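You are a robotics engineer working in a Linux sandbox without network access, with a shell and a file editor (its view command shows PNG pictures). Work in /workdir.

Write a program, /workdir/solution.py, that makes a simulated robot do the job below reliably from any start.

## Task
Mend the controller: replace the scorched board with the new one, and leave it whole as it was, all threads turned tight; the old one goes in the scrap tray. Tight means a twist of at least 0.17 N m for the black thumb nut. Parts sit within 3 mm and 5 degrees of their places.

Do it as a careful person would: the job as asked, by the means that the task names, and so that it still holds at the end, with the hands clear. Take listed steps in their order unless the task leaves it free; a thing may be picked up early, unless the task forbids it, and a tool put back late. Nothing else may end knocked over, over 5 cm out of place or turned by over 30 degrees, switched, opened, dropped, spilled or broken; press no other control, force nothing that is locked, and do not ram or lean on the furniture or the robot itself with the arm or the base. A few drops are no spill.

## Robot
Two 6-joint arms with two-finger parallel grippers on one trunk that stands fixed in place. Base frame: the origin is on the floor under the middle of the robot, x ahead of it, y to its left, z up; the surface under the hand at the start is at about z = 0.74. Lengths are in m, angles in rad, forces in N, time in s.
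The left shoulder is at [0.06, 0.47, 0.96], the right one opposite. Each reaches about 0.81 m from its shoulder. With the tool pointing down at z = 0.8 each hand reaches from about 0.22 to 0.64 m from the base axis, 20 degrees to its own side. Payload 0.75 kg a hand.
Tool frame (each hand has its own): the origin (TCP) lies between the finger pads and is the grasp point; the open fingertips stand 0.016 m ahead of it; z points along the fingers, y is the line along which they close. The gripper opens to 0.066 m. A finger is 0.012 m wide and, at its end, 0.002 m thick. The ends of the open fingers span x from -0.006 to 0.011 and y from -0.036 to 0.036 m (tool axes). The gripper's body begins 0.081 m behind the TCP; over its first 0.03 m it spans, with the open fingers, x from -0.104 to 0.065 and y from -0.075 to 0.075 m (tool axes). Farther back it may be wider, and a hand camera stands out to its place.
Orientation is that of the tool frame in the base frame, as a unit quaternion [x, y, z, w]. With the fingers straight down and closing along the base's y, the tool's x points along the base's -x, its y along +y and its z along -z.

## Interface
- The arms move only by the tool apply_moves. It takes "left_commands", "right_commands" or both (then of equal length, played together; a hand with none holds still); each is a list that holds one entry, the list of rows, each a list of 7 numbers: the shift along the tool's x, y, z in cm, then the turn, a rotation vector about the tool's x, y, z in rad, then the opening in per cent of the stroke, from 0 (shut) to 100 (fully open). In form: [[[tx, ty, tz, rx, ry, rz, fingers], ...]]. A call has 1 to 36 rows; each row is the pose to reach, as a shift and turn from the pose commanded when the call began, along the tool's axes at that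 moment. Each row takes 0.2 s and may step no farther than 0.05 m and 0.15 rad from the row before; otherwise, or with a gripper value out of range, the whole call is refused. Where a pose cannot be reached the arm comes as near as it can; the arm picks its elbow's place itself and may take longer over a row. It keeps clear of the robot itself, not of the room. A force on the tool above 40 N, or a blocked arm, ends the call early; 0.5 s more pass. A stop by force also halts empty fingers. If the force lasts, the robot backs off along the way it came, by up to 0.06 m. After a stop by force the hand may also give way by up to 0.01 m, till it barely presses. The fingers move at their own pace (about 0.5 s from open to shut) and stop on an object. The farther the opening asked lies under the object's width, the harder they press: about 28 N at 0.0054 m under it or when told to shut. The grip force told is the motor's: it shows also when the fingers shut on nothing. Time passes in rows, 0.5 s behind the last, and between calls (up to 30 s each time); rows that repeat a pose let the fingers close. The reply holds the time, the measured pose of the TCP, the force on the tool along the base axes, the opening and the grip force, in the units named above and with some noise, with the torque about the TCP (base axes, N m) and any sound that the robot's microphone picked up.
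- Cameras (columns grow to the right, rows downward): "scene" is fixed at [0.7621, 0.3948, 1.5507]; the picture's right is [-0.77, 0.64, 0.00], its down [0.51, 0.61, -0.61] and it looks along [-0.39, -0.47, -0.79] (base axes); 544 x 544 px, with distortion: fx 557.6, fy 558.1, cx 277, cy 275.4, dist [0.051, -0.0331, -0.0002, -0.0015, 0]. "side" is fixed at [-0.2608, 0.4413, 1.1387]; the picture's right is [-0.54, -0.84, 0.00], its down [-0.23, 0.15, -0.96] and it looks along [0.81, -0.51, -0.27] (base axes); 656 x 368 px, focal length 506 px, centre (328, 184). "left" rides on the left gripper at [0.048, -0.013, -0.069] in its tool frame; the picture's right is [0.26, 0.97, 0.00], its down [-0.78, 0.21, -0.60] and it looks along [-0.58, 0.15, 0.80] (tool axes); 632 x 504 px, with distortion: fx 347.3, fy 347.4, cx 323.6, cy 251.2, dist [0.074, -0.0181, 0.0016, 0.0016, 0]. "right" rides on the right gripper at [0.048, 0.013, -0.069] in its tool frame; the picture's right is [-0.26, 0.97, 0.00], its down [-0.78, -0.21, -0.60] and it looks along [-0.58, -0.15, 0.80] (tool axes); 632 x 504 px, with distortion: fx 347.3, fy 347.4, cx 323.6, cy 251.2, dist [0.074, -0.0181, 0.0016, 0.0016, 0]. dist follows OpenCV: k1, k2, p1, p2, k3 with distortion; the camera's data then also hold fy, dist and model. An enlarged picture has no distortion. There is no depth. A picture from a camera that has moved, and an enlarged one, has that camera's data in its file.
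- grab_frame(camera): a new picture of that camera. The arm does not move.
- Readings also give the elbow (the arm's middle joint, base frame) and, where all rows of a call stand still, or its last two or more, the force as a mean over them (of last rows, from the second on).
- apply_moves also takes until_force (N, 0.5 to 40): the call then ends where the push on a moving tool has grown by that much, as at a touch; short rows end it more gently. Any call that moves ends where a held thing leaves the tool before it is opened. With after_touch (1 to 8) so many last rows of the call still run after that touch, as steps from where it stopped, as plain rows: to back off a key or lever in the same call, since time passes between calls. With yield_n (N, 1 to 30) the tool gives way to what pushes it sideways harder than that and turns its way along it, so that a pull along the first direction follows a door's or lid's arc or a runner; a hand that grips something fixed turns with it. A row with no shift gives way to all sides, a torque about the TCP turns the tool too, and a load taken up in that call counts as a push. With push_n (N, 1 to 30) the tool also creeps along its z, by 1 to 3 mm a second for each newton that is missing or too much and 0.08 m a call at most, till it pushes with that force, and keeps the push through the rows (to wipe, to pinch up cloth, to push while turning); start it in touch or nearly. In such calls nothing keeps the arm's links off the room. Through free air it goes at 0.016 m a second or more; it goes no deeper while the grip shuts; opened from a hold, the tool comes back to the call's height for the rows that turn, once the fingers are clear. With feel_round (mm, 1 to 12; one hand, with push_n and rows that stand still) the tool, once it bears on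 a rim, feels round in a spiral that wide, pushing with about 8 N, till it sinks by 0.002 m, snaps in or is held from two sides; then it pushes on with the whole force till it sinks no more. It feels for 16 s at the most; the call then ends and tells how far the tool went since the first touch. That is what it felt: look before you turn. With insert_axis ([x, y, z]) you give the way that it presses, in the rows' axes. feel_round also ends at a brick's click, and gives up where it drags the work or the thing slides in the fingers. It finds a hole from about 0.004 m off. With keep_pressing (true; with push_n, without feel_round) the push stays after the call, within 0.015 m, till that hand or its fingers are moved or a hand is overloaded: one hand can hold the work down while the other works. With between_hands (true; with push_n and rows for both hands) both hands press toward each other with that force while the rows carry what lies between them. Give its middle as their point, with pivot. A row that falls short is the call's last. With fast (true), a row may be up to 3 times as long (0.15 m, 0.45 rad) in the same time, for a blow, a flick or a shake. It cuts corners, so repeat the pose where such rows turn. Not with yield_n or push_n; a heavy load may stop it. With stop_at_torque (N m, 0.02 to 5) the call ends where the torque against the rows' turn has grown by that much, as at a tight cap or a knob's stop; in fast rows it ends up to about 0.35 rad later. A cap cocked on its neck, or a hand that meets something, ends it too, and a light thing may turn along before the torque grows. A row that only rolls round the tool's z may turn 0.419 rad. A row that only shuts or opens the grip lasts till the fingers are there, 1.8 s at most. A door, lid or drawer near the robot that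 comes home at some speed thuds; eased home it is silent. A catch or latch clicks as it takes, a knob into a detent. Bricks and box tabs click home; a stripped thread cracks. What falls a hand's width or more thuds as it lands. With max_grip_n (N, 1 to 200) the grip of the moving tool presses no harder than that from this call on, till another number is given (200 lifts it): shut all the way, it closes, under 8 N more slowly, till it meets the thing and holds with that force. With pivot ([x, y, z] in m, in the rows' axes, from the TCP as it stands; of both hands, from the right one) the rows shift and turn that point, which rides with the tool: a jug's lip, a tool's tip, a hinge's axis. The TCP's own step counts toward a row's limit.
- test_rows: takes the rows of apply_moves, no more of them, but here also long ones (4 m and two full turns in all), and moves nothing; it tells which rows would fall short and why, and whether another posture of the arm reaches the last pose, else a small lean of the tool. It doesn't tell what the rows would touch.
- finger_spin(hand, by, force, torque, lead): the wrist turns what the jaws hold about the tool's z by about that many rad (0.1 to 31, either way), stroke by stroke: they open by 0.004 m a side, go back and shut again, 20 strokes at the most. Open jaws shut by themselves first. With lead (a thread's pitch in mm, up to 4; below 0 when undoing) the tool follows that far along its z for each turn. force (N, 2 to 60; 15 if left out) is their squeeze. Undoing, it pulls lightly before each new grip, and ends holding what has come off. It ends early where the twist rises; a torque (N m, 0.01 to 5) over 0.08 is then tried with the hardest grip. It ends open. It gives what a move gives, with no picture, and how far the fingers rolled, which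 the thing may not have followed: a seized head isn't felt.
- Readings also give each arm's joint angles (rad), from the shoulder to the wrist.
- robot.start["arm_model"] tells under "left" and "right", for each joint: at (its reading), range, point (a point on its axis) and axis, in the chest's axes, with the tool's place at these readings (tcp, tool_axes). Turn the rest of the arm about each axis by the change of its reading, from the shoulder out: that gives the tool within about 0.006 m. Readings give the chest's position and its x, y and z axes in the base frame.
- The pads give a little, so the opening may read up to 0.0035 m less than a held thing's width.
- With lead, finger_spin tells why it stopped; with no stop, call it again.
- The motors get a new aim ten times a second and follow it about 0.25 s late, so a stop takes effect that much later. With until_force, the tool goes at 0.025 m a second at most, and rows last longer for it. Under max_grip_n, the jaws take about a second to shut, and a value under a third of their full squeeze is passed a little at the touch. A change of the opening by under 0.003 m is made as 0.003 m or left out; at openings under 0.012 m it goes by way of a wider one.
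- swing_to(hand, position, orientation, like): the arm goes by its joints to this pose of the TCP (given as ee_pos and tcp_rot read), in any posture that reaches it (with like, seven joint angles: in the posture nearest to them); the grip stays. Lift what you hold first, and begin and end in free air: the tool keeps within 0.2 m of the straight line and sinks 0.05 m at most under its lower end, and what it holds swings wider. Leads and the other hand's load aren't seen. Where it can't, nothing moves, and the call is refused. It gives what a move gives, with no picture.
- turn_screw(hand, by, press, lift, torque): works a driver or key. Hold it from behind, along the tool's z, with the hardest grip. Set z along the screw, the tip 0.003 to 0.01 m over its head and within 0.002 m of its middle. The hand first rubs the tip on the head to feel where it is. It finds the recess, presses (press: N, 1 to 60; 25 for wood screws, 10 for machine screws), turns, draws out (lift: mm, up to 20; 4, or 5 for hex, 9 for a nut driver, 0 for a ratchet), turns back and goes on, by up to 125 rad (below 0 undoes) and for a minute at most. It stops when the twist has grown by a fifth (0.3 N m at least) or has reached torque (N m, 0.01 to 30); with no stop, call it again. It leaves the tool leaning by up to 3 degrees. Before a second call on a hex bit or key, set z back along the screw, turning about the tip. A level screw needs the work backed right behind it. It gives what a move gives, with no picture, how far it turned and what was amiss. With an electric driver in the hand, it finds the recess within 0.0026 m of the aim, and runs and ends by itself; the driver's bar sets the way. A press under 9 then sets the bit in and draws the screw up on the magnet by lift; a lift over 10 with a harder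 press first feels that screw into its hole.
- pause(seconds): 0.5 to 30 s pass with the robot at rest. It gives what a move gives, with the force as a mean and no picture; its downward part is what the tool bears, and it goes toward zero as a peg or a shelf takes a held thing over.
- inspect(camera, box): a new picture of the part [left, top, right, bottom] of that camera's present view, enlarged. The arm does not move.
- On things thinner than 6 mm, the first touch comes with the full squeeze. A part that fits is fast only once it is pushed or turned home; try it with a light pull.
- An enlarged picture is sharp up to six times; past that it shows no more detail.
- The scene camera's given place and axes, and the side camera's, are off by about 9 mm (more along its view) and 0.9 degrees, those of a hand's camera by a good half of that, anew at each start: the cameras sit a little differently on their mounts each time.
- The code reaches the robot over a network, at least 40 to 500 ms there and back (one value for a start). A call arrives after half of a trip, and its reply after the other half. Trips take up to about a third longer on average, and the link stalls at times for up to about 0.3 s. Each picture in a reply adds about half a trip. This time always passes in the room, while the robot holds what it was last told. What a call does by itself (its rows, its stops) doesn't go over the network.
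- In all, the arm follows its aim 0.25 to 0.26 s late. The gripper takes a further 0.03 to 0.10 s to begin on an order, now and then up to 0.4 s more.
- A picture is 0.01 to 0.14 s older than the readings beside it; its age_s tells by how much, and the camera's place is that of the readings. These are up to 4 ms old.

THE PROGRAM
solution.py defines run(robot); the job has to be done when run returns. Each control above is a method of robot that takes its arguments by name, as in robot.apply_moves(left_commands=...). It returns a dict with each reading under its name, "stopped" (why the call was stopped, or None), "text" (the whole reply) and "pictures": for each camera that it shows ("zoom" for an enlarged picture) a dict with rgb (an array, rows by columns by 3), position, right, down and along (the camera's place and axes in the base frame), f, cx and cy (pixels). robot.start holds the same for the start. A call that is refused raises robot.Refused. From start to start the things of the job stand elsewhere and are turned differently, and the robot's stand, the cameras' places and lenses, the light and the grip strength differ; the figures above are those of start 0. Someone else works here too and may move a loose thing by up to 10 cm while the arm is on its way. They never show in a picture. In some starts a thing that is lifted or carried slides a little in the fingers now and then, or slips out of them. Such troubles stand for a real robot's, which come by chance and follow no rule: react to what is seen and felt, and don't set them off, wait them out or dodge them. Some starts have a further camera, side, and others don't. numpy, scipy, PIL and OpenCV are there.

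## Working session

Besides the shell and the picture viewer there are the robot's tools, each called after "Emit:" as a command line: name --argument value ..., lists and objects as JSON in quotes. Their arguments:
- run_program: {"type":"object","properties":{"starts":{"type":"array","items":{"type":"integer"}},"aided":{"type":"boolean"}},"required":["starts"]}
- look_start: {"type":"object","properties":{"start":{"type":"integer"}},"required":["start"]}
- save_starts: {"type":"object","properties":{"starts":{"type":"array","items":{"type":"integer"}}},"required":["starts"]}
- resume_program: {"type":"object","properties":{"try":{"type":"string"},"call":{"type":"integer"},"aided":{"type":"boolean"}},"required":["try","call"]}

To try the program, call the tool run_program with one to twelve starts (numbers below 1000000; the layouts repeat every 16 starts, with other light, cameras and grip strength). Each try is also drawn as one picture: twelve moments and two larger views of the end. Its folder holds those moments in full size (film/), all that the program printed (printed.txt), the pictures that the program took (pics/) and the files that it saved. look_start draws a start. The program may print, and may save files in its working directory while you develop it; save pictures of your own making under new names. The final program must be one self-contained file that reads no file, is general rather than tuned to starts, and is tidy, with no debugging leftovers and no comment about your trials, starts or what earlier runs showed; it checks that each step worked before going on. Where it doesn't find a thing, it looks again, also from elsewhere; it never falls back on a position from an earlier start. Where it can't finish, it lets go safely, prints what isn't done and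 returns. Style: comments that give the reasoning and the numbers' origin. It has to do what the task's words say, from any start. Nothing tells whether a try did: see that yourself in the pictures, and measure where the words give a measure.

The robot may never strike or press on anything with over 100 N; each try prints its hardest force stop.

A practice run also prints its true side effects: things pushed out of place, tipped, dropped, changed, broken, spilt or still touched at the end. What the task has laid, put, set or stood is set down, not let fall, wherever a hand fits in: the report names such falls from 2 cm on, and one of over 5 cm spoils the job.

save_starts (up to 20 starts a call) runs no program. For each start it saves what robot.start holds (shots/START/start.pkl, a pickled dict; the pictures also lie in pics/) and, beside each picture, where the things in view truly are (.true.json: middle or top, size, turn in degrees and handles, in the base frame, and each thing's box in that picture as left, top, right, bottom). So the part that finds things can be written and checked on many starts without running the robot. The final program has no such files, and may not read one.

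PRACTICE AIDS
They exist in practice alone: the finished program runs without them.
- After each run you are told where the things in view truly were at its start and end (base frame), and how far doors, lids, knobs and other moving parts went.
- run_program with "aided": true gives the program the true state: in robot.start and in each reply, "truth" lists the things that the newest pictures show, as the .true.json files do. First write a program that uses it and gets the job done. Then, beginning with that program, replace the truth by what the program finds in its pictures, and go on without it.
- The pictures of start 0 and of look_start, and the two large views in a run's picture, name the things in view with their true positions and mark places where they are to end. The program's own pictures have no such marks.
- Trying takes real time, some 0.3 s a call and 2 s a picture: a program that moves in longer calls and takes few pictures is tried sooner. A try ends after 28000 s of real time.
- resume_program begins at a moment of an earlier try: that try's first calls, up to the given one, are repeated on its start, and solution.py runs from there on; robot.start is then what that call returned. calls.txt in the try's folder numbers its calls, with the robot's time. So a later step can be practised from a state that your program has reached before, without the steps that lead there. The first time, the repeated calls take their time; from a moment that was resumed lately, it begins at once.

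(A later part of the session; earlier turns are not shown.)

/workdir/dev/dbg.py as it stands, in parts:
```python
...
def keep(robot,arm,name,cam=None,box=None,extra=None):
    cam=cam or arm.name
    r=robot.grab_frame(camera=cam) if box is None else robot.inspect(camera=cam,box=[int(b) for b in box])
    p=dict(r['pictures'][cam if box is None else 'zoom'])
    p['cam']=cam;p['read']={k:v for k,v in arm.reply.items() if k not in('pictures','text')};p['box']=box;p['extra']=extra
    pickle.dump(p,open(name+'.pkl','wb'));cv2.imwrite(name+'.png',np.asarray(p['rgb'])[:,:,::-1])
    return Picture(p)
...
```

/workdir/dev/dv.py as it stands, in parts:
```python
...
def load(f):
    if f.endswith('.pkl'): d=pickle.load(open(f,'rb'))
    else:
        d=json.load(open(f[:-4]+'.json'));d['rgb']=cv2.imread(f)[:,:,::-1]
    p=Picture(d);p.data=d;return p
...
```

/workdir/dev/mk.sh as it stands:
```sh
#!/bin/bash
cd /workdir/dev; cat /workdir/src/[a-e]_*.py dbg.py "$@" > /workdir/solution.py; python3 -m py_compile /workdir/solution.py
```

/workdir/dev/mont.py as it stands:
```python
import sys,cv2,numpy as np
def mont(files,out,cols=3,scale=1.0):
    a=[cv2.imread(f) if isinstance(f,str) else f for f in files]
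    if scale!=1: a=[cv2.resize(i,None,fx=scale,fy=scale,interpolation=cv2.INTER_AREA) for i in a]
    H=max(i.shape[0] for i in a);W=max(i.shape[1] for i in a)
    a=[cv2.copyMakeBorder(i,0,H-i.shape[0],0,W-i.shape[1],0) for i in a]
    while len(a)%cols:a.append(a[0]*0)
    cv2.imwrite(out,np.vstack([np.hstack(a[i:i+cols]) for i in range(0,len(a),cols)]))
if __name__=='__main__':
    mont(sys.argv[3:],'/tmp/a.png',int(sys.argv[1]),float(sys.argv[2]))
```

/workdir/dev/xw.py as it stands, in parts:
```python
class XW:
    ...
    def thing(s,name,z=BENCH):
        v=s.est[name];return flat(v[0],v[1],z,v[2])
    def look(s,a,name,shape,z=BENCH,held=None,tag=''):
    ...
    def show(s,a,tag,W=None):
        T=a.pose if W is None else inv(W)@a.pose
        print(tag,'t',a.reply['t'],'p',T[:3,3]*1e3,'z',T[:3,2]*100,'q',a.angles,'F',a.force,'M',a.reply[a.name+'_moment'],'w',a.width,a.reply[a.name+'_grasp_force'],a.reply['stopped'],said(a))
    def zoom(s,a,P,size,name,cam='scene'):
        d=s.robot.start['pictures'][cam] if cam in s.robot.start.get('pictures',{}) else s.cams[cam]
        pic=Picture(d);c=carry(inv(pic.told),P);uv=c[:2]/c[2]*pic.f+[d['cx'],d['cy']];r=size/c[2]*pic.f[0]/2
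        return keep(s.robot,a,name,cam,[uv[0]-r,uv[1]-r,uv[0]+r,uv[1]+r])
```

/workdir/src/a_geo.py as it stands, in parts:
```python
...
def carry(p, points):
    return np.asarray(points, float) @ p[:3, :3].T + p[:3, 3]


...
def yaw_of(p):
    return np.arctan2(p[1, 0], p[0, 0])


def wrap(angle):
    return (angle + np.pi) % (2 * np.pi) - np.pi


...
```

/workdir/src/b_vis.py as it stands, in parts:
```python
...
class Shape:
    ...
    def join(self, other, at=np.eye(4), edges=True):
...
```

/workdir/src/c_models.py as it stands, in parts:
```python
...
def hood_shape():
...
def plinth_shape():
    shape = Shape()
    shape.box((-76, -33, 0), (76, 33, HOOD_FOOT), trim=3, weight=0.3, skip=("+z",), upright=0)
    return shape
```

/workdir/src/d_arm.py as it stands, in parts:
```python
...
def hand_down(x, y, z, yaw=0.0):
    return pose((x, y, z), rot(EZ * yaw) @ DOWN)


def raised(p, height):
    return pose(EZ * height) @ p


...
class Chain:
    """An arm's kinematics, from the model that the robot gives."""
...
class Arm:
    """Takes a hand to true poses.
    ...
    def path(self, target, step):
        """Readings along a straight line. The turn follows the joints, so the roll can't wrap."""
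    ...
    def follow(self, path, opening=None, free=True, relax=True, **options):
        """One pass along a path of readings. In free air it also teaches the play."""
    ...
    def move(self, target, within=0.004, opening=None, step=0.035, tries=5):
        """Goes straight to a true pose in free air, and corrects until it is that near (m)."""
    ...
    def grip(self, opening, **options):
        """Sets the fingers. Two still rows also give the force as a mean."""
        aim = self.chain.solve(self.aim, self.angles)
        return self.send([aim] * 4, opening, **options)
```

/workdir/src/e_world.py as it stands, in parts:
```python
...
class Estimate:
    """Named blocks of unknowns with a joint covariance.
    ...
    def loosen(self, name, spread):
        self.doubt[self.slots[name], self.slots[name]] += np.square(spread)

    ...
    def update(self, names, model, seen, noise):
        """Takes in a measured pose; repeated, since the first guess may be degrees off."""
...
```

```bash
cd /workdir/dev; cat >> xw.py <<'E'
def save(w,name='state.pkl'):
    d={k:v for k,v in w.__dict__.items() if k not in('robot','A','est')}
    pickle.dump(d|{'A':{h:{k:v for k,v in x.__dict__.items() if k not in('robot','chain')}|{'ch':x.chain.__dict__} for h,x in w.A.items()},'est':w.est.__dict__},open(name,'wb'))
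def restore(robot,path,start):
    d=pickle.load(open(path,'rb'));st=pickle.load(open('/workdir/shots/%d/start.pkl'%start,'rb'))
    w=XW.__new__(XW);w.__dict__.update(d);w.robot=robot;w.est=Estimate();w.est.__dict__.update(d['est']);w.A={};w.cams=st['pictures']
    for h,x in d['A'].items():
        a=Arm.__new__(Arm);a.__dict__.update(x);a.robot=robot;a.chain=Chain(st['arm_model'][h],np.array(st['chest position']))
        if 'ch' in x: a.chain.__dict__.update(x['ch'])
        w.A[h]=a
    return w
E
cat > e6.py <<'E'
def run(robot):
    w=restore(robot,'/workdir/runs/008_start5/state.pkl',5);a=w.A['right'];b=w.A['left']
    bare=hood_shape().join(plinth_shape())
    W=w.thing('ctl');yaw=wrap(yaw_of(W)+np.pi/2)
    a.move(hand_down(*carry(W,(0,-0.03,0.17)),yaw),0.01,opening=0.066);w.est.loosen('ctl',[0.003,0.003,0.03]);w.look(a,'ctl',bare)
    W=w.thing('ctl');yaw=wrap(yaw_of(W)+np.pi/2)
    a.move(hand_down(*carry(W,(0,0,0.12)),yaw),0.002);w.look(a,'ctl',bare)
    W=w.thing('ctl');yaw=wrap(yaw_of(W)+np.pi/2)
    a.move(hand_down(*carry(W,(0,0,0.093)),yaw),0.001);w.look(a,'ctl',bare);w.show(a,'at fan',W)
    a.grip(0,max_grip_n=200);w.show(a,'grip',W);keep(robot,a,'h0')
    for i,z in enumerate((0.11,0.14,0.18,0.21)):
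        a.follow(a.path(hand_down(*carry(W,(0,0,z)),yaw),0.01),free=False);w.show(a,'lift',W);keep(robot,a,'h%d'%(i+1),extra=dict(eye=a.eye,pose=a.pose))
    w.zoom(a,carry(W,(0,0,0.09)),0.25,'z_lift')
    a.move(hand_down(0.35,-0.33,0.95,0),0.01);a.move(hand_down(0.35,-0.33,0.83,0),0.003)
    a.follow(a.path(hand_down(0.35,-0.33,0.817,0),0.004),free=False);w.show(a,'set')
    a.grip(0.066);a.move(raised(a.pose,0.12),0.02)
    w.zoom(a,carry(W,(0,0,0.04)),0.18,'z_in');w.zoom(a,carry(W,(0,0,0.04)),0.18,'z_in2','side')
    for i,(d,r) in enumerate((((0,-0.03,0.17),0),((0.02,0,0.16),1.57),((-0.02,0,0.16),-1.57),((0,0,0.13),0),((0,0,0.13),1.57),((0,0,0.13),-1.57))):
        a.move(hand_down(*carry(W,d),yaw+r),0.005);keep(robot,a,'in%d'%i,extra=dict(eye=a.eye,pose=a.pose,W=W))
        keep(robot,a,'inz%d'%i,box=[170,40,470,280],extra=dict(eye=a.eye,pose=a.pose,W=W))
    save(w)
E
./mk.sh xw.py e6.py
```

```text
(no output)
```

Emit:
resume_program --try "008_start5" --call 183 --aided true

```text
start 5: the program ran to its end; ended at 424 s after 46 calls; force stops 0; side effects: none; picture: runs/009_start5/film.png
truly, at the start (base frame, m): controller base middle [0.311, -0.047, 0.78], turned -66.0 degrees; fan hood middle [0.311, -0.047, 0.791], turned -66.0 degrees; board middle [0.425, -0.197, 0.773], turned -97.0 degrees; black thumb nut middle [0.285, 0.011, 0.821], turned -66.0 degrees; black thumb nut middle [0.336, -0.105, 0.821], turned -66.0 degrees; scrap top [0.395, 0.23, 0.744], turned -90.0 degrees; scrap tray middle [0.395, 0.23, 0.754], turned -90.0 degrees; card rest middle [0.425, -0.194, 0.751], turned -97.0 degrees; controller leaflet middle [0.635, 0.075, 0.873], turned -105.0 degrees
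truly, at the end (base frame, m): controller base middle [0.311, -0.056, 0.78], turned -63.0 degrees; fan hood middle [0.348, -0.334, 0.777], turned -90.0 degrees; board middle [0.297, -0.028, 0.781], turned -63.0 degrees; board middle [0.312, -0.057, 0.781], turned -63.0 degrees; board middle [0.425, -0.197, 0.773], turned -97.0 degrees; black thumb nut middle [0.25, -0.224, 0.747], turned 19.0 degrees; black thumb nut middle [0.25, -0.284, 0.747], turned 18.0 degrees; scorched board middle [0.326, -0.085, 0.781], turned -63.0 degrees; scrap top [0.395, 0.23, 0.744], turned -90.0 degrees; card rest middle [0.425, -0.194, 0.751], turned -97.0 degrees; label middle [0.393, 0.6, 0.815], turned -90.0 degrees; scrap tray middle [0.395, 0.23, 0.754], turned -90.0 degrees; label feeder middle [0.426, 0.6, 0.777], turned -90.0 degrees; controller leaflet middle [0.635, 0.075, 0.873], turned -105.0 degrees; mailer right inner wall middle [0.307, 0.753, 0.741], turned to 0.0 degrees (shut 90.0, open 0.0)
truly, parts that move: mailer right inner wall turns from 90 (shut) to 0 (open) degrees: 0 at the start, 0 to 0 on the way, 0 at the end
```

```bash
/workdir/dev/lastlog 400 | sed -e 's/ z \[[^]]*\] q \[[^]]*\]//' -e 's/ None \[\]//'; cd /workdir; cd $(ls -d runs/*/ | tail -1); python3 /workdir/dev/mont.py 3 0.85 z_in.png inz0.png inz1.png h1.png h3.png z_lift.png
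```

```text
runs/009_start5/
look 27 ctl share 0.87 385 inn [ 0.67 -2.37 -0.44 -1.37 -0.25  0.05]
look 28 ctl share 0.87 252 inn [-0.32 -0.47  0.27 -0.68 -0.06 -0.09]
look 29 ctl share 0.81 207 inn [-0.25  0.5  -0.32 -0.27  0.08 -0.1 ]
at fan t 360.9 p [-0.44  0.21 93.37] F [-0.9 -0.8 -0.7] M [0.07, -0.06, -0.01] w 0.0659 0.1
grip t 363.1 p [-0.03 -0.09 93.58] F [ 0.04  0.34 -0.05] M [-0.23, 0.08, -0.04] w 0.0394 33.1
lift t 365.3 p [  0.44  -0.55 105.03] F [ 0.7  0.8 -2.8] M [-0.05, 0.05, 0.01] w 0.0394 33.2
lift t 367.9 p [ -0.81  -0.17 137.58] F [ 1.1  3.  -2.9] M [-0.05, 0.02, 0.01] w 0.0394 33.1
lift t 370.8 p [ -0.37   0.   175.69] F [ 0.5  0.8 -2.9] M [-0.08, 0.05, 0.0] w 0.0394 33.1
lift t 373.4 p [ -0.66  -0.58 205.76] F [-0.2 -0.1 -2.7] M [-0.09, 0.05, -0.05] w 0.0394 33.4
set t 382.0 p [ 351.09 -327.87  823.67] F [-4.1 -1.1 16.5] M [0.13, 0.26, 0.01] w 0.0394 32.8
```

View /tmp/a.png

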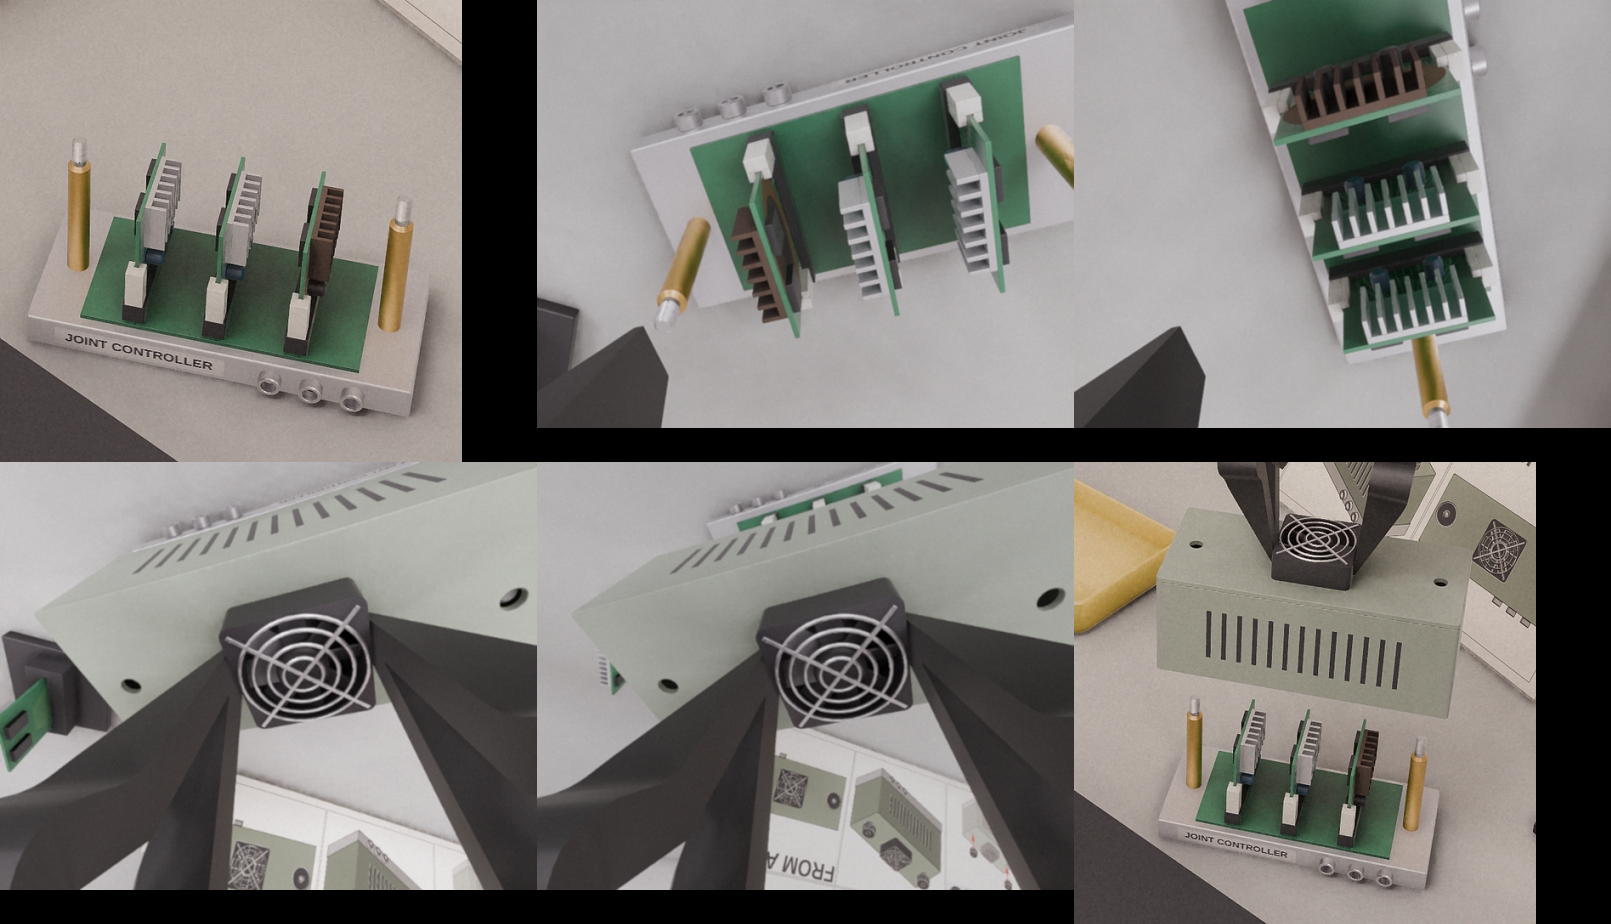

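```bash
cd /workdir; ls; ls src dev runs; cat src/a_geo.py src/b_vis.py
```

```text
__pycache__
dev
pics
runs
shots
solution.py
src
start0
dev:
an1.py
dbg.py
dv.py
e1.py
e2.py
e3.py
e4.py
e5.py
e6.py
kin.py
kin_body.py
lastlog
m1.py
m2.py
m3.py
m4.py
m5.py
m6.py
m7.py
m8.py
mk.sh
mont.py
xlib.py
xw.py

runs:
002_start1
003_start1
004_start1
005_start1
005_start13
005_start24
006_start17
006_start5
007_start5
008_start5
009_start5

src:
a_geo.py
b_vis.py
c_models.py
d_arm.py
e_world.py
import cv2
import numpy as np
from scipy.spatial import ConvexHull
from scipy.spatial.transform import Rotation

MM = 1e-3
DEG = np.pi / 180
EX, EY, EZ = np.eye(3)


# ---------------------------------------------------------------------------
# Poses: 4 x 4 matrices; a twist is a shift (m) and a rotation vector (rad).
# ---------------------------------------------------------------------------

def rot(vector):
    return cv2.Rodrigues(np.asarray(vector, float))[0]


def rotvec(matrix):
    return Rotation.from_matrix(matrix[:3, :3]).as_rotvec()


def pose(place=(0, 0, 0), turn=np.eye(3)):
    result = np.eye(4)
    result[:3, :3], result[:3, 3] = turn, place
    return result


def flat(x, y, z, yaw=0.0):
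    return pose((x, y, z), rot(EZ * yaw))


def inv(p):
    return pose(-p[:3, :3].T @ p[:3, 3], p[:3, :3].T)


def carry(p, points):
    return np.asarray(points, float) @ p[:3, :3].T + p[:3, 3]


def from_twist(twist):
    return pose(twist[:3], rot(twist[3:]))


def to_twist(p):
    return np.r_[p[:3, 3], rotvec(p)]


def yaw_of(p):
    return np.arctan2(p[1, 0], p[0, 0])


def wrap(angle):
    return (angle + np.pi) % (2 * np.pi) - np.pi


def norm(vector):
    return float(np.linalg.norm(vector))


def unit(vectors):
    vectors = np.asarray(vectors, float)
    return vectors / np.maximum(np.linalg.norm(vectors, axis=-1, keepdims=True), 1e-12)


# ---------------------------------------------------------------------------
# Seeing: the edges of a part's model are laid onto the edges in a picture.
# ---------------------------------------------------------------------------

class Picture:
    """A picture freed of distortion, with the camera's pose as the robot tells it."""

    def __init__(self, data):
        self.f = np.array([data["f"], data.get("fy", data["f"])], float)
        self.c = np.array([data["cx"], data["cy"]], float)
        rgb = np.ascontiguousarray(data["rgb"], np.uint8)
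        if np.any(data.get("dist", 0)):
            lens = np.array([[self.f[0], 0, self.c[0]], [0, self.f[1], self.c[1]], [0, 0, 1]])
            u, v = cv2.initUndistortRectifyMap(lens, np.array(data["dist"], float), None, lens,
                                               rgb.shape[1::-1], cv2.CV_32FC1)
            rows = np.flatnonzero(((v >= 0) & (v <= rgb.shape[0] - 1)).all(1))
            columns = np.flatnonzero(((u >= 0) & (u <= rgb.shape[1] - 1)).all(0))
            filled = np.ix_(rows, columns)
            rgb = cv2.remap(rgb, u[filled], v[filled], cv2.INTER_CUBIC,
                            borderMode=cv2.BORDER_REPLICATE)
            self.c -= columns[0], rows[0]
        self.rgb = rgb
        self.size = np.array(rgb.shape[1::-1])
        u, _, v = np.linalg.svd(np.array([data["right"], data["down"], data["along"]], float).T)
        self.told = pose(data["position"], u @ v)
        # Brightness and two colour differences. The colours count double, since the pale
        # green hood differs from the grey bench in little else.
        r, g, b = np.moveaxis(rgb.astype(np.float32), 2, 0)
        level = 180 / max(np.percentile(g, 75), 60)
        grey = cv2.GaussianBlur((r + 2 * g + b) / 4, (0, 0), 0.7)
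        tints = [cv2.GaussianBlur(t, (0, 0), 1.2) for t in (2 * g - r - b, r - b)]
        self.tones = (np.dstack([grey, *tints]) * level).astype(np.float32)
        self.answers = {}

    def project(self, points):
        """Pixels of points given in the camera's axes."""
        return points[..., :2] / np.maximum(points[..., 2:], 1e-3) * self.f + self.c

    def rays(self, pixels):
        pixels = np.asarray(pixels, float)
        return np.concatenate([(pixels - self.c) / self.f, np.ones(pixels.shape[:-1] + (1,))], -1)

    def holds(self, pixels, margin=3):
        return np.all((pixels >= margin) & (pixels <= self.size - 1 - margin), axis=-1)

    def sample(self, pixels, image=None):
        image = self.tones if image is None else image
        where = np.ascontiguousarray(pixels, np.float32).reshape(len(pixels), -1, 2)
        values = cv2.remap(image, where, None, cv2.INTER_LINEAR, borderMode=cv2.BORDER_REPLICATE)
        return values.reshape(pixels.shape[:-1] + image.shape[2:])

    def edge_maps(self, cell):
        """Coarse maps, one for each of 16 directions, of how well a step runs that way.

        Maps 0 to 15 want it lighter ahead, 16 to 23 take either sign. The mean over the
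        directions is taken off, so that clutter such as print earns nothing.
        """
        if cell not in self.answers:
            smooth = cv2.GaussianBlur(self.tones, (0, 0), 0.3 * cell)
            dx, dy = (cv2.Sobel(smooth, cv2.CV_32F, *way) / 8 for way in ((1, 0), (0, 1)))
            whole = np.sum(dx ** 2 + dy ** 2, 2) + 1e-6
            block = np.ones((cell + 1, cell + 1), np.uint8)
            signed, plain = [None] * 16, []
            for k in range(8):
                change = dx * np.float32(np.cos(k * np.pi / 8)) + dy * np.float32(np.sin(k * np.pi / 8))
                power = np.sum(change ** 2, 2)
                worth = (power / whole) ** 4 * power / (power + 2.5 ** 2)
                for slot, side in ((k, change[..., 0] > 0), (k + 8, change[..., 0] <= 0)):
                    signed[slot] = cv2.dilate(worth * side, block)[::cell, ::cell]
                plain.append(np.maximum(signed[k], signed[k + 8]))
            signed, plain = np.array(signed), np.array(plain)
            self.answers[cell] = np.concatenate([signed - signed.mean(0), plain - plain.mean(0)])
        return self.answers[cell]


def half_spaces(corners):
    return np.unique(ConvexHull(corners).equations.round(7), axis=0)


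def hidden(solids, eye, points, slack=0.4 * MM):
    """Which points lie behind any of the convex solids, seen from the eye."""
    result = np.zeros(len(points), bool)
    way = points - eye
    for planes in solids:
        room = -(planes[:, :3] @ eye + planes[:, 3] + slack)
        rate = way @ planes[:, :3].T
        cross = room / np.where(np.abs(rate) < 1e-12, 1e-12, rate)
        enter = np.where(rate < 0, cross, 0).max(1)
        leave = np.where(rate >= 0, cross, 1).min(1)
        result |= np.maximum(enter, 0) < np.minimum(leave, 1)
    return result


class Shape:
    """Points on the edges of a rigid part, and the solids that may hide them. Given in mm.

    A tone says whether a piece is darker (-1) or lighter (+1) than what lies behind it.
    """

    def __init__(self):
        self.rows, self.posts, self.solids = np.zeros((0, 15)), [], []

    def add(self, points, tangent, face, other_face, tone, weight, mark=False):
        """An edge between two faces, or (mark) the border of a patch on the first of them."""
        rows = np.empty((len(points), 15))
        rows[:, :3], rows[:, 3:6] = np.asarray(points) * MM, unit(tangent)
        rows[:, 6:9], rows[:, 9:12], rows[:, 12:] = face, other_face, (tone, weight, mark)
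        self.rows = np.vstack([self.rows, rows])

    def line(self, a, b, face, other_face, tone=0, weight=1.0, step=3.0, mark=False, trim=1.0):
        a, b = np.array(a, float), np.array(b, float)
        length = norm(b - a)
        trim = min(trim / length, 0.3)
        count = max(2, int(length / step + 0.37))
        share = trim + (1 - 2 * trim) * (np.arange(count)[:, None] + 0.5) / count
        self.add(a + share * (b - a), b - a, face, other_face, tone, weight, mark)

    def box(self, low, high, tone=0, weight=1.0, step=3.0, trim=1.0, skip=(), upright=1.0):
        """A block, without the edges of the faces in skip; upright weighs its upright edges."""
        ends = np.array([low, high], float)
        self.hull([(x, y, z) for x in ends[:, 0] for y in ends[:, 1] for z in ends[:, 2]])
        for k in np.flatnonzero(weight * np.array([1, 1, upright])):
            i, j = (k + 1) % 3, (k + 2) % 3
            for m in (0, 1):
                for n in (0, 1):
                    if "-+"[m] + "xyz"[i] not in skip and "-+"[n] + "xyz"[j] not in skip:
                        span = ends.copy()
                        span[:, i], span[:, j] = ends[m, i], ends[n, j]
                        self.line(*span, np.eye(3)[i] * (2 * m - 1), np.eye(3)[j] * (2 * n - 1),
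                                  tone, weight * (upright if k == 2 else 1), step, trim=trim)

    def hull(self, corners):
        self.solids.append(half_spaces(np.array(corners, float) * MM))

    def ring(self, centre, radius, face=EZ, tone=0, weight=1.0, count=24, mark=False):
        """The rim of a round face, or (mark) a round patch."""
        first = unit(np.cross(face, EX if abs(face[0]) < 0.9 else EY))
        angle = np.arange(count)[:, None] * 2 * np.pi / count
        out = np.cos(angle) * first + np.sin(angle) * np.cross(face, first)
        points = np.array(centre) + radius * out
        if weight:
            self.add(points, np.cross(face, out), face, out, tone, weight, mark)
        return points

    def post(self, x, y, radius, bottom, top, tone=0, weight=1.0, rims=(1, 1), step=2.0):
        """An upright cylinder; its outline depends on where it is seen from."""
        self.hull(np.vstack([self.ring((x, y, bottom), radius, -EZ, tone, weight * rims[0]),
                             self.ring((x, y, top), radius, EZ, tone, weight * rims[1])])[::2])
        count = max(2, int((top - bottom) / step + 0.37))
        heights = bottom + (top - bottom) * (np.arange(count) + 1) / (count + 1)
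        if weight:
            self.posts += [(x * MM, y * MM, z * MM, radius * MM, tone, weight) for z in heights]

    def join(self, other, at=np.eye(4), edges=True):
        if edges:
            rows = other.rows.copy()
            rows[:, :3] = carry(at, rows[:, :3])
            for k in (3, 6, 9):
                rows[:, k:k + 3] = rows[:, k:k + 3] @ at[:3, :3].T
            self.rows = np.vstack([self.rows, rows])
            self.posts += [(*carry(at, p[:3]), *p[3:]) for p in other.posts]
        self.solids += [planes @ inv(at) for planes in other.solids]
        return self

    def edges(self, eye):
        """Per point: place, tangent, the way out of the piece, tone, weight, facing the eye."""
        place, tangent, face, other = (self.rows[:, k:k + 3] for k in (0, 3, 6, 9))
        tone, weight, mark = self.rows[:, 12], self.rows[:, 13], self.rows[:, 14] > 0
        sight = unit(eye - place)
        first, second = np.sum(sight * face, 1), np.sum(sight * other, 1)
        facing = np.where(mark, first > 0.2, np.maximum(first, second) > 0.03)
        outline = mark | (np.minimum(first, second) < 0)
        # A crease beside a face seen edge-on would be mixed up with the outline next to it.
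        facing &= outline | (np.minimum(first, second) > 0.1)
        out = np.where(mark[:, None], other, face + other)
        parts = [place, tangent, out, tone * outline, weight * np.where(outline, 1, 0.5), facing]
        if self.posts:
            posts = np.array(self.posts)
            way = (eye - posts[:, :3]) * (1, 1, 0)
            cos = np.minimum(posts[:, 3:4] / np.linalg.norm(way, axis=1, keepdims=True), 1)
            for side in (-1, 1):
                out = cos * unit(way) + side * np.sqrt(1 - cos ** 2) * np.cross(EZ, unit(way))
                steep = np.abs(unit(eye - posts[:, :3])[:, 2]) < 0.97
                more = [posts[:, :3] + posts[:, 3:4] * out, np.tile(EZ, (len(posts), 1)), out,
                        posts[:, 4], posts[:, 5], steep]
                parts = [np.concatenate(pair) for pair in zip(parts, more)]
        return parts


class Trace:
    """The edge points of a shape that show in a picture, given the shape's pose in the camera."""

    def __init__(self, picture, shape, seen, screens=()):
        self.picture = picture
        eye = inv(seen)[:3, 3]
        place, tangent, out, tone, weight, keep = shape.edges(eye)
        points = carry(seen, place)
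        keep = keep & (points[:, 2] > 0.02) & picture.holds(picture.project(points))
        keep[keep] = ~hidden(shape.solids, eye, place[keep])
        keep[keep] = ~hidden(screens, np.zeros(3), points[keep], -0.7 * MM)
        self.index = np.flatnonzero(keep)
        self.place, self.tone, self.weight = place[keep], tone[keep], weight[keep]
        self.pixels = picture.project(points[keep])
        self.along = unit(picture.project(carry(seen, self.place + tangent[keep] * 1e-4)) - self.pixels)
        normal = self.along[:, ::-1] * (1, -1)
        outward = picture.project(carry(seen, self.place + out[keep] * 1e-4)) - self.pixels
        self.normal = normal * np.where(np.sum(normal * outward, 1) < 0, -1, 1)[:, None]

    def steps(self, reach):
        """The strength of the picture's step at each pixel across each edge point."""
        across = np.arange(-reach - 1.5, reach + 2)
        grid = (self.pixels[:, None, None] + across[:, None, None] * self.normal[:, None, None]
                + np.array([-2, 0, 2])[:, None] * self.along[:, None, None])
        change = np.diff(self.picture.sample(grid).mean(2), axis=1)
        size = np.linalg.norm(change, axis=2)
        return np.where(change[:, :, 0] * self.tone[:, None] > 0, 0, size)

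    def match(self, reach):
        """How far across each point the likeliest edge lies (px), and how clear it is (0 to 1)."""
        size = self.steps(reach)
        middle = size[:, 1:-1]
        offset = np.arange(-reach, reach + 1)
        peak = (middle >= size[:, :-2]) & (middle > size[:, 2:])
        merit = peak * middle / (middle + 8) * np.exp(-(offset / reach) ** 2)
        best, row = merit.argmax(1), np.arange(len(size))
        a, b, c = size[row, best], size[row, best + 1], size[row, best + 2]
        shift = offset[best] + np.clip(0.5 * (a - c) / np.minimum(a - 2 * b + c, -1e-6), -0.5, 0.5)
        return shift, (merit[row, best] > 0) * b ** 2 / (b ** 2 + 3.0 ** 2)


    def slide(self, reach, cell):
        """The shift in the picture, within reach pixels, that lays most points on edges."""
        maps = self.picture.edge_maps(cell)
        span = int(np.ceil(reach / cell))
        total = np.zeros((2 * span + 1, 2 * span + 1), np.float32)
        way = np.round(np.arctan2(self.normal[:, 1], self.normal[:, 0]) * 8 / np.pi).astype(int)
        slot = np.where(self.tone == 0, 16 + way % 8, (way + 8 * (self.tone > 0)) % 16)
        spots = np.round(self.pixels / cell).astype(int) - span
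        for k, (u, v), weight in zip(slot, spots, self.weight):
            part = maps[k, max(v, 0):v + 2 * span + 1, max(u, 0):u + 2 * span + 1]
            total[max(-v, 0):, max(-u, 0):][:part.shape[0], :part.shape[1]] += weight * part
        v, u = np.unravel_index(total.argmax(), total.shape)
        return total[v, u], (np.array([u, v]) - span) * cell


def spread(shift, turn):
    """A pose's covariance from its spreads along and about the axes (one number, or three)."""
    return np.diag(np.r_[np.ones(3) * shift, np.ones(3) * turn] ** 2)


class Fit:
    """A shape's pose in a picture's camera, refined on the edges.

    The guess counts as a measurement too, with the given covariance in the shape's own axes:
    that settles whatever the visible edges leave open.
    """

    def __init__(self, picture, shape, guess, doubt, screens=(), begin=None, reach=6):
        self.picture = picture
        self.seen = guess if begin is None else begin
        firmness = np.linalg.inv(doubt)
        self.count, self.share, self.doubt = 0, 0.0, doubt
        for width in [reach, reach, (reach + 3) // 2, 3, 3, 2, 2]:
            self.trace = trace = Trace(picture, shape, self.seen, screens)
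            if len(trace.place) < 12:
                self.count, self.share = 0, 0.0
                break
            shift, clear = trace.match(width)
            rates = self.rates(trace)
            back = to_twist(inv(self.seen) @ guess)
            step = np.zeros(6)
            for scale in (0.6, 0.35, 0.25):
                # Neighbouring points share their errors, so each counts as good to 1 px only.
                weight = clear * trace.weight / (1 + ((shift - rates @ step) / (scale * width)) ** 2) ** 2
                self.doubt = np.linalg.inv(rates.T @ (rates * weight[:, None]) + firmness)
                step = self.doubt @ (rates.T @ (weight * shift) + firmness @ back)
            self.seen = self.seen @ from_twist(step)
            self.hits = (np.abs(shift - rates @ step) < 0.9) & (clear > 0.3)
            self.count = int(self.hits.sum())
            self.share = float(np.average(self.hits, weights=trace.weight))

    def rates(self, trace):
        """Pixels across each edge point for each part of a twist of the shape."""
        points = carry(self.seen, trace.place)
        push = trace.normal * self.picture.f / points[:, 2:]
        push = np.c_[push, -np.sum(push * points[:, :2], 1) / points[:, 2]] @ self.seen[:3, :3]
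        return np.c_[push, np.cross(trace.place, push)]

    @property
    def merit(self):
        return self.count * self.share


def seek(picture, shape, guesses, slack, doubt, screens=(), keep=3):
    """The best fit near any of the guesses, which may be off across the view by slack (m)."""
    found = []
    for guess in guesses:
        trace = Trace(picture, shape, guess, screens)
        if len(trace.place) >= 12:
            middle = carry(guess, trace.place.mean(0))
            reach = slack * picture.f[0] / middle[2]
            score, shift = trace.slide(reach, 2 if reach < 40 else 3)
            moved = picture.rays(picture.project(middle) + shift)
            # Swing the camera rather than shift the part, so that it shows the same faces.
            swing = pose(turn=rot(np.cross(unit(middle), unit(moved))))
            found.append((score / np.sqrt(trace.weight.sum()), swing @ guess))
    found.sort(key=lambda item: -item[0])
    fits = [Fit(picture, shape, guess, doubt, screens) for _, guess in found[:keep]]
    return max(fits, key=lambda fit: fit.merit, default=None)
```

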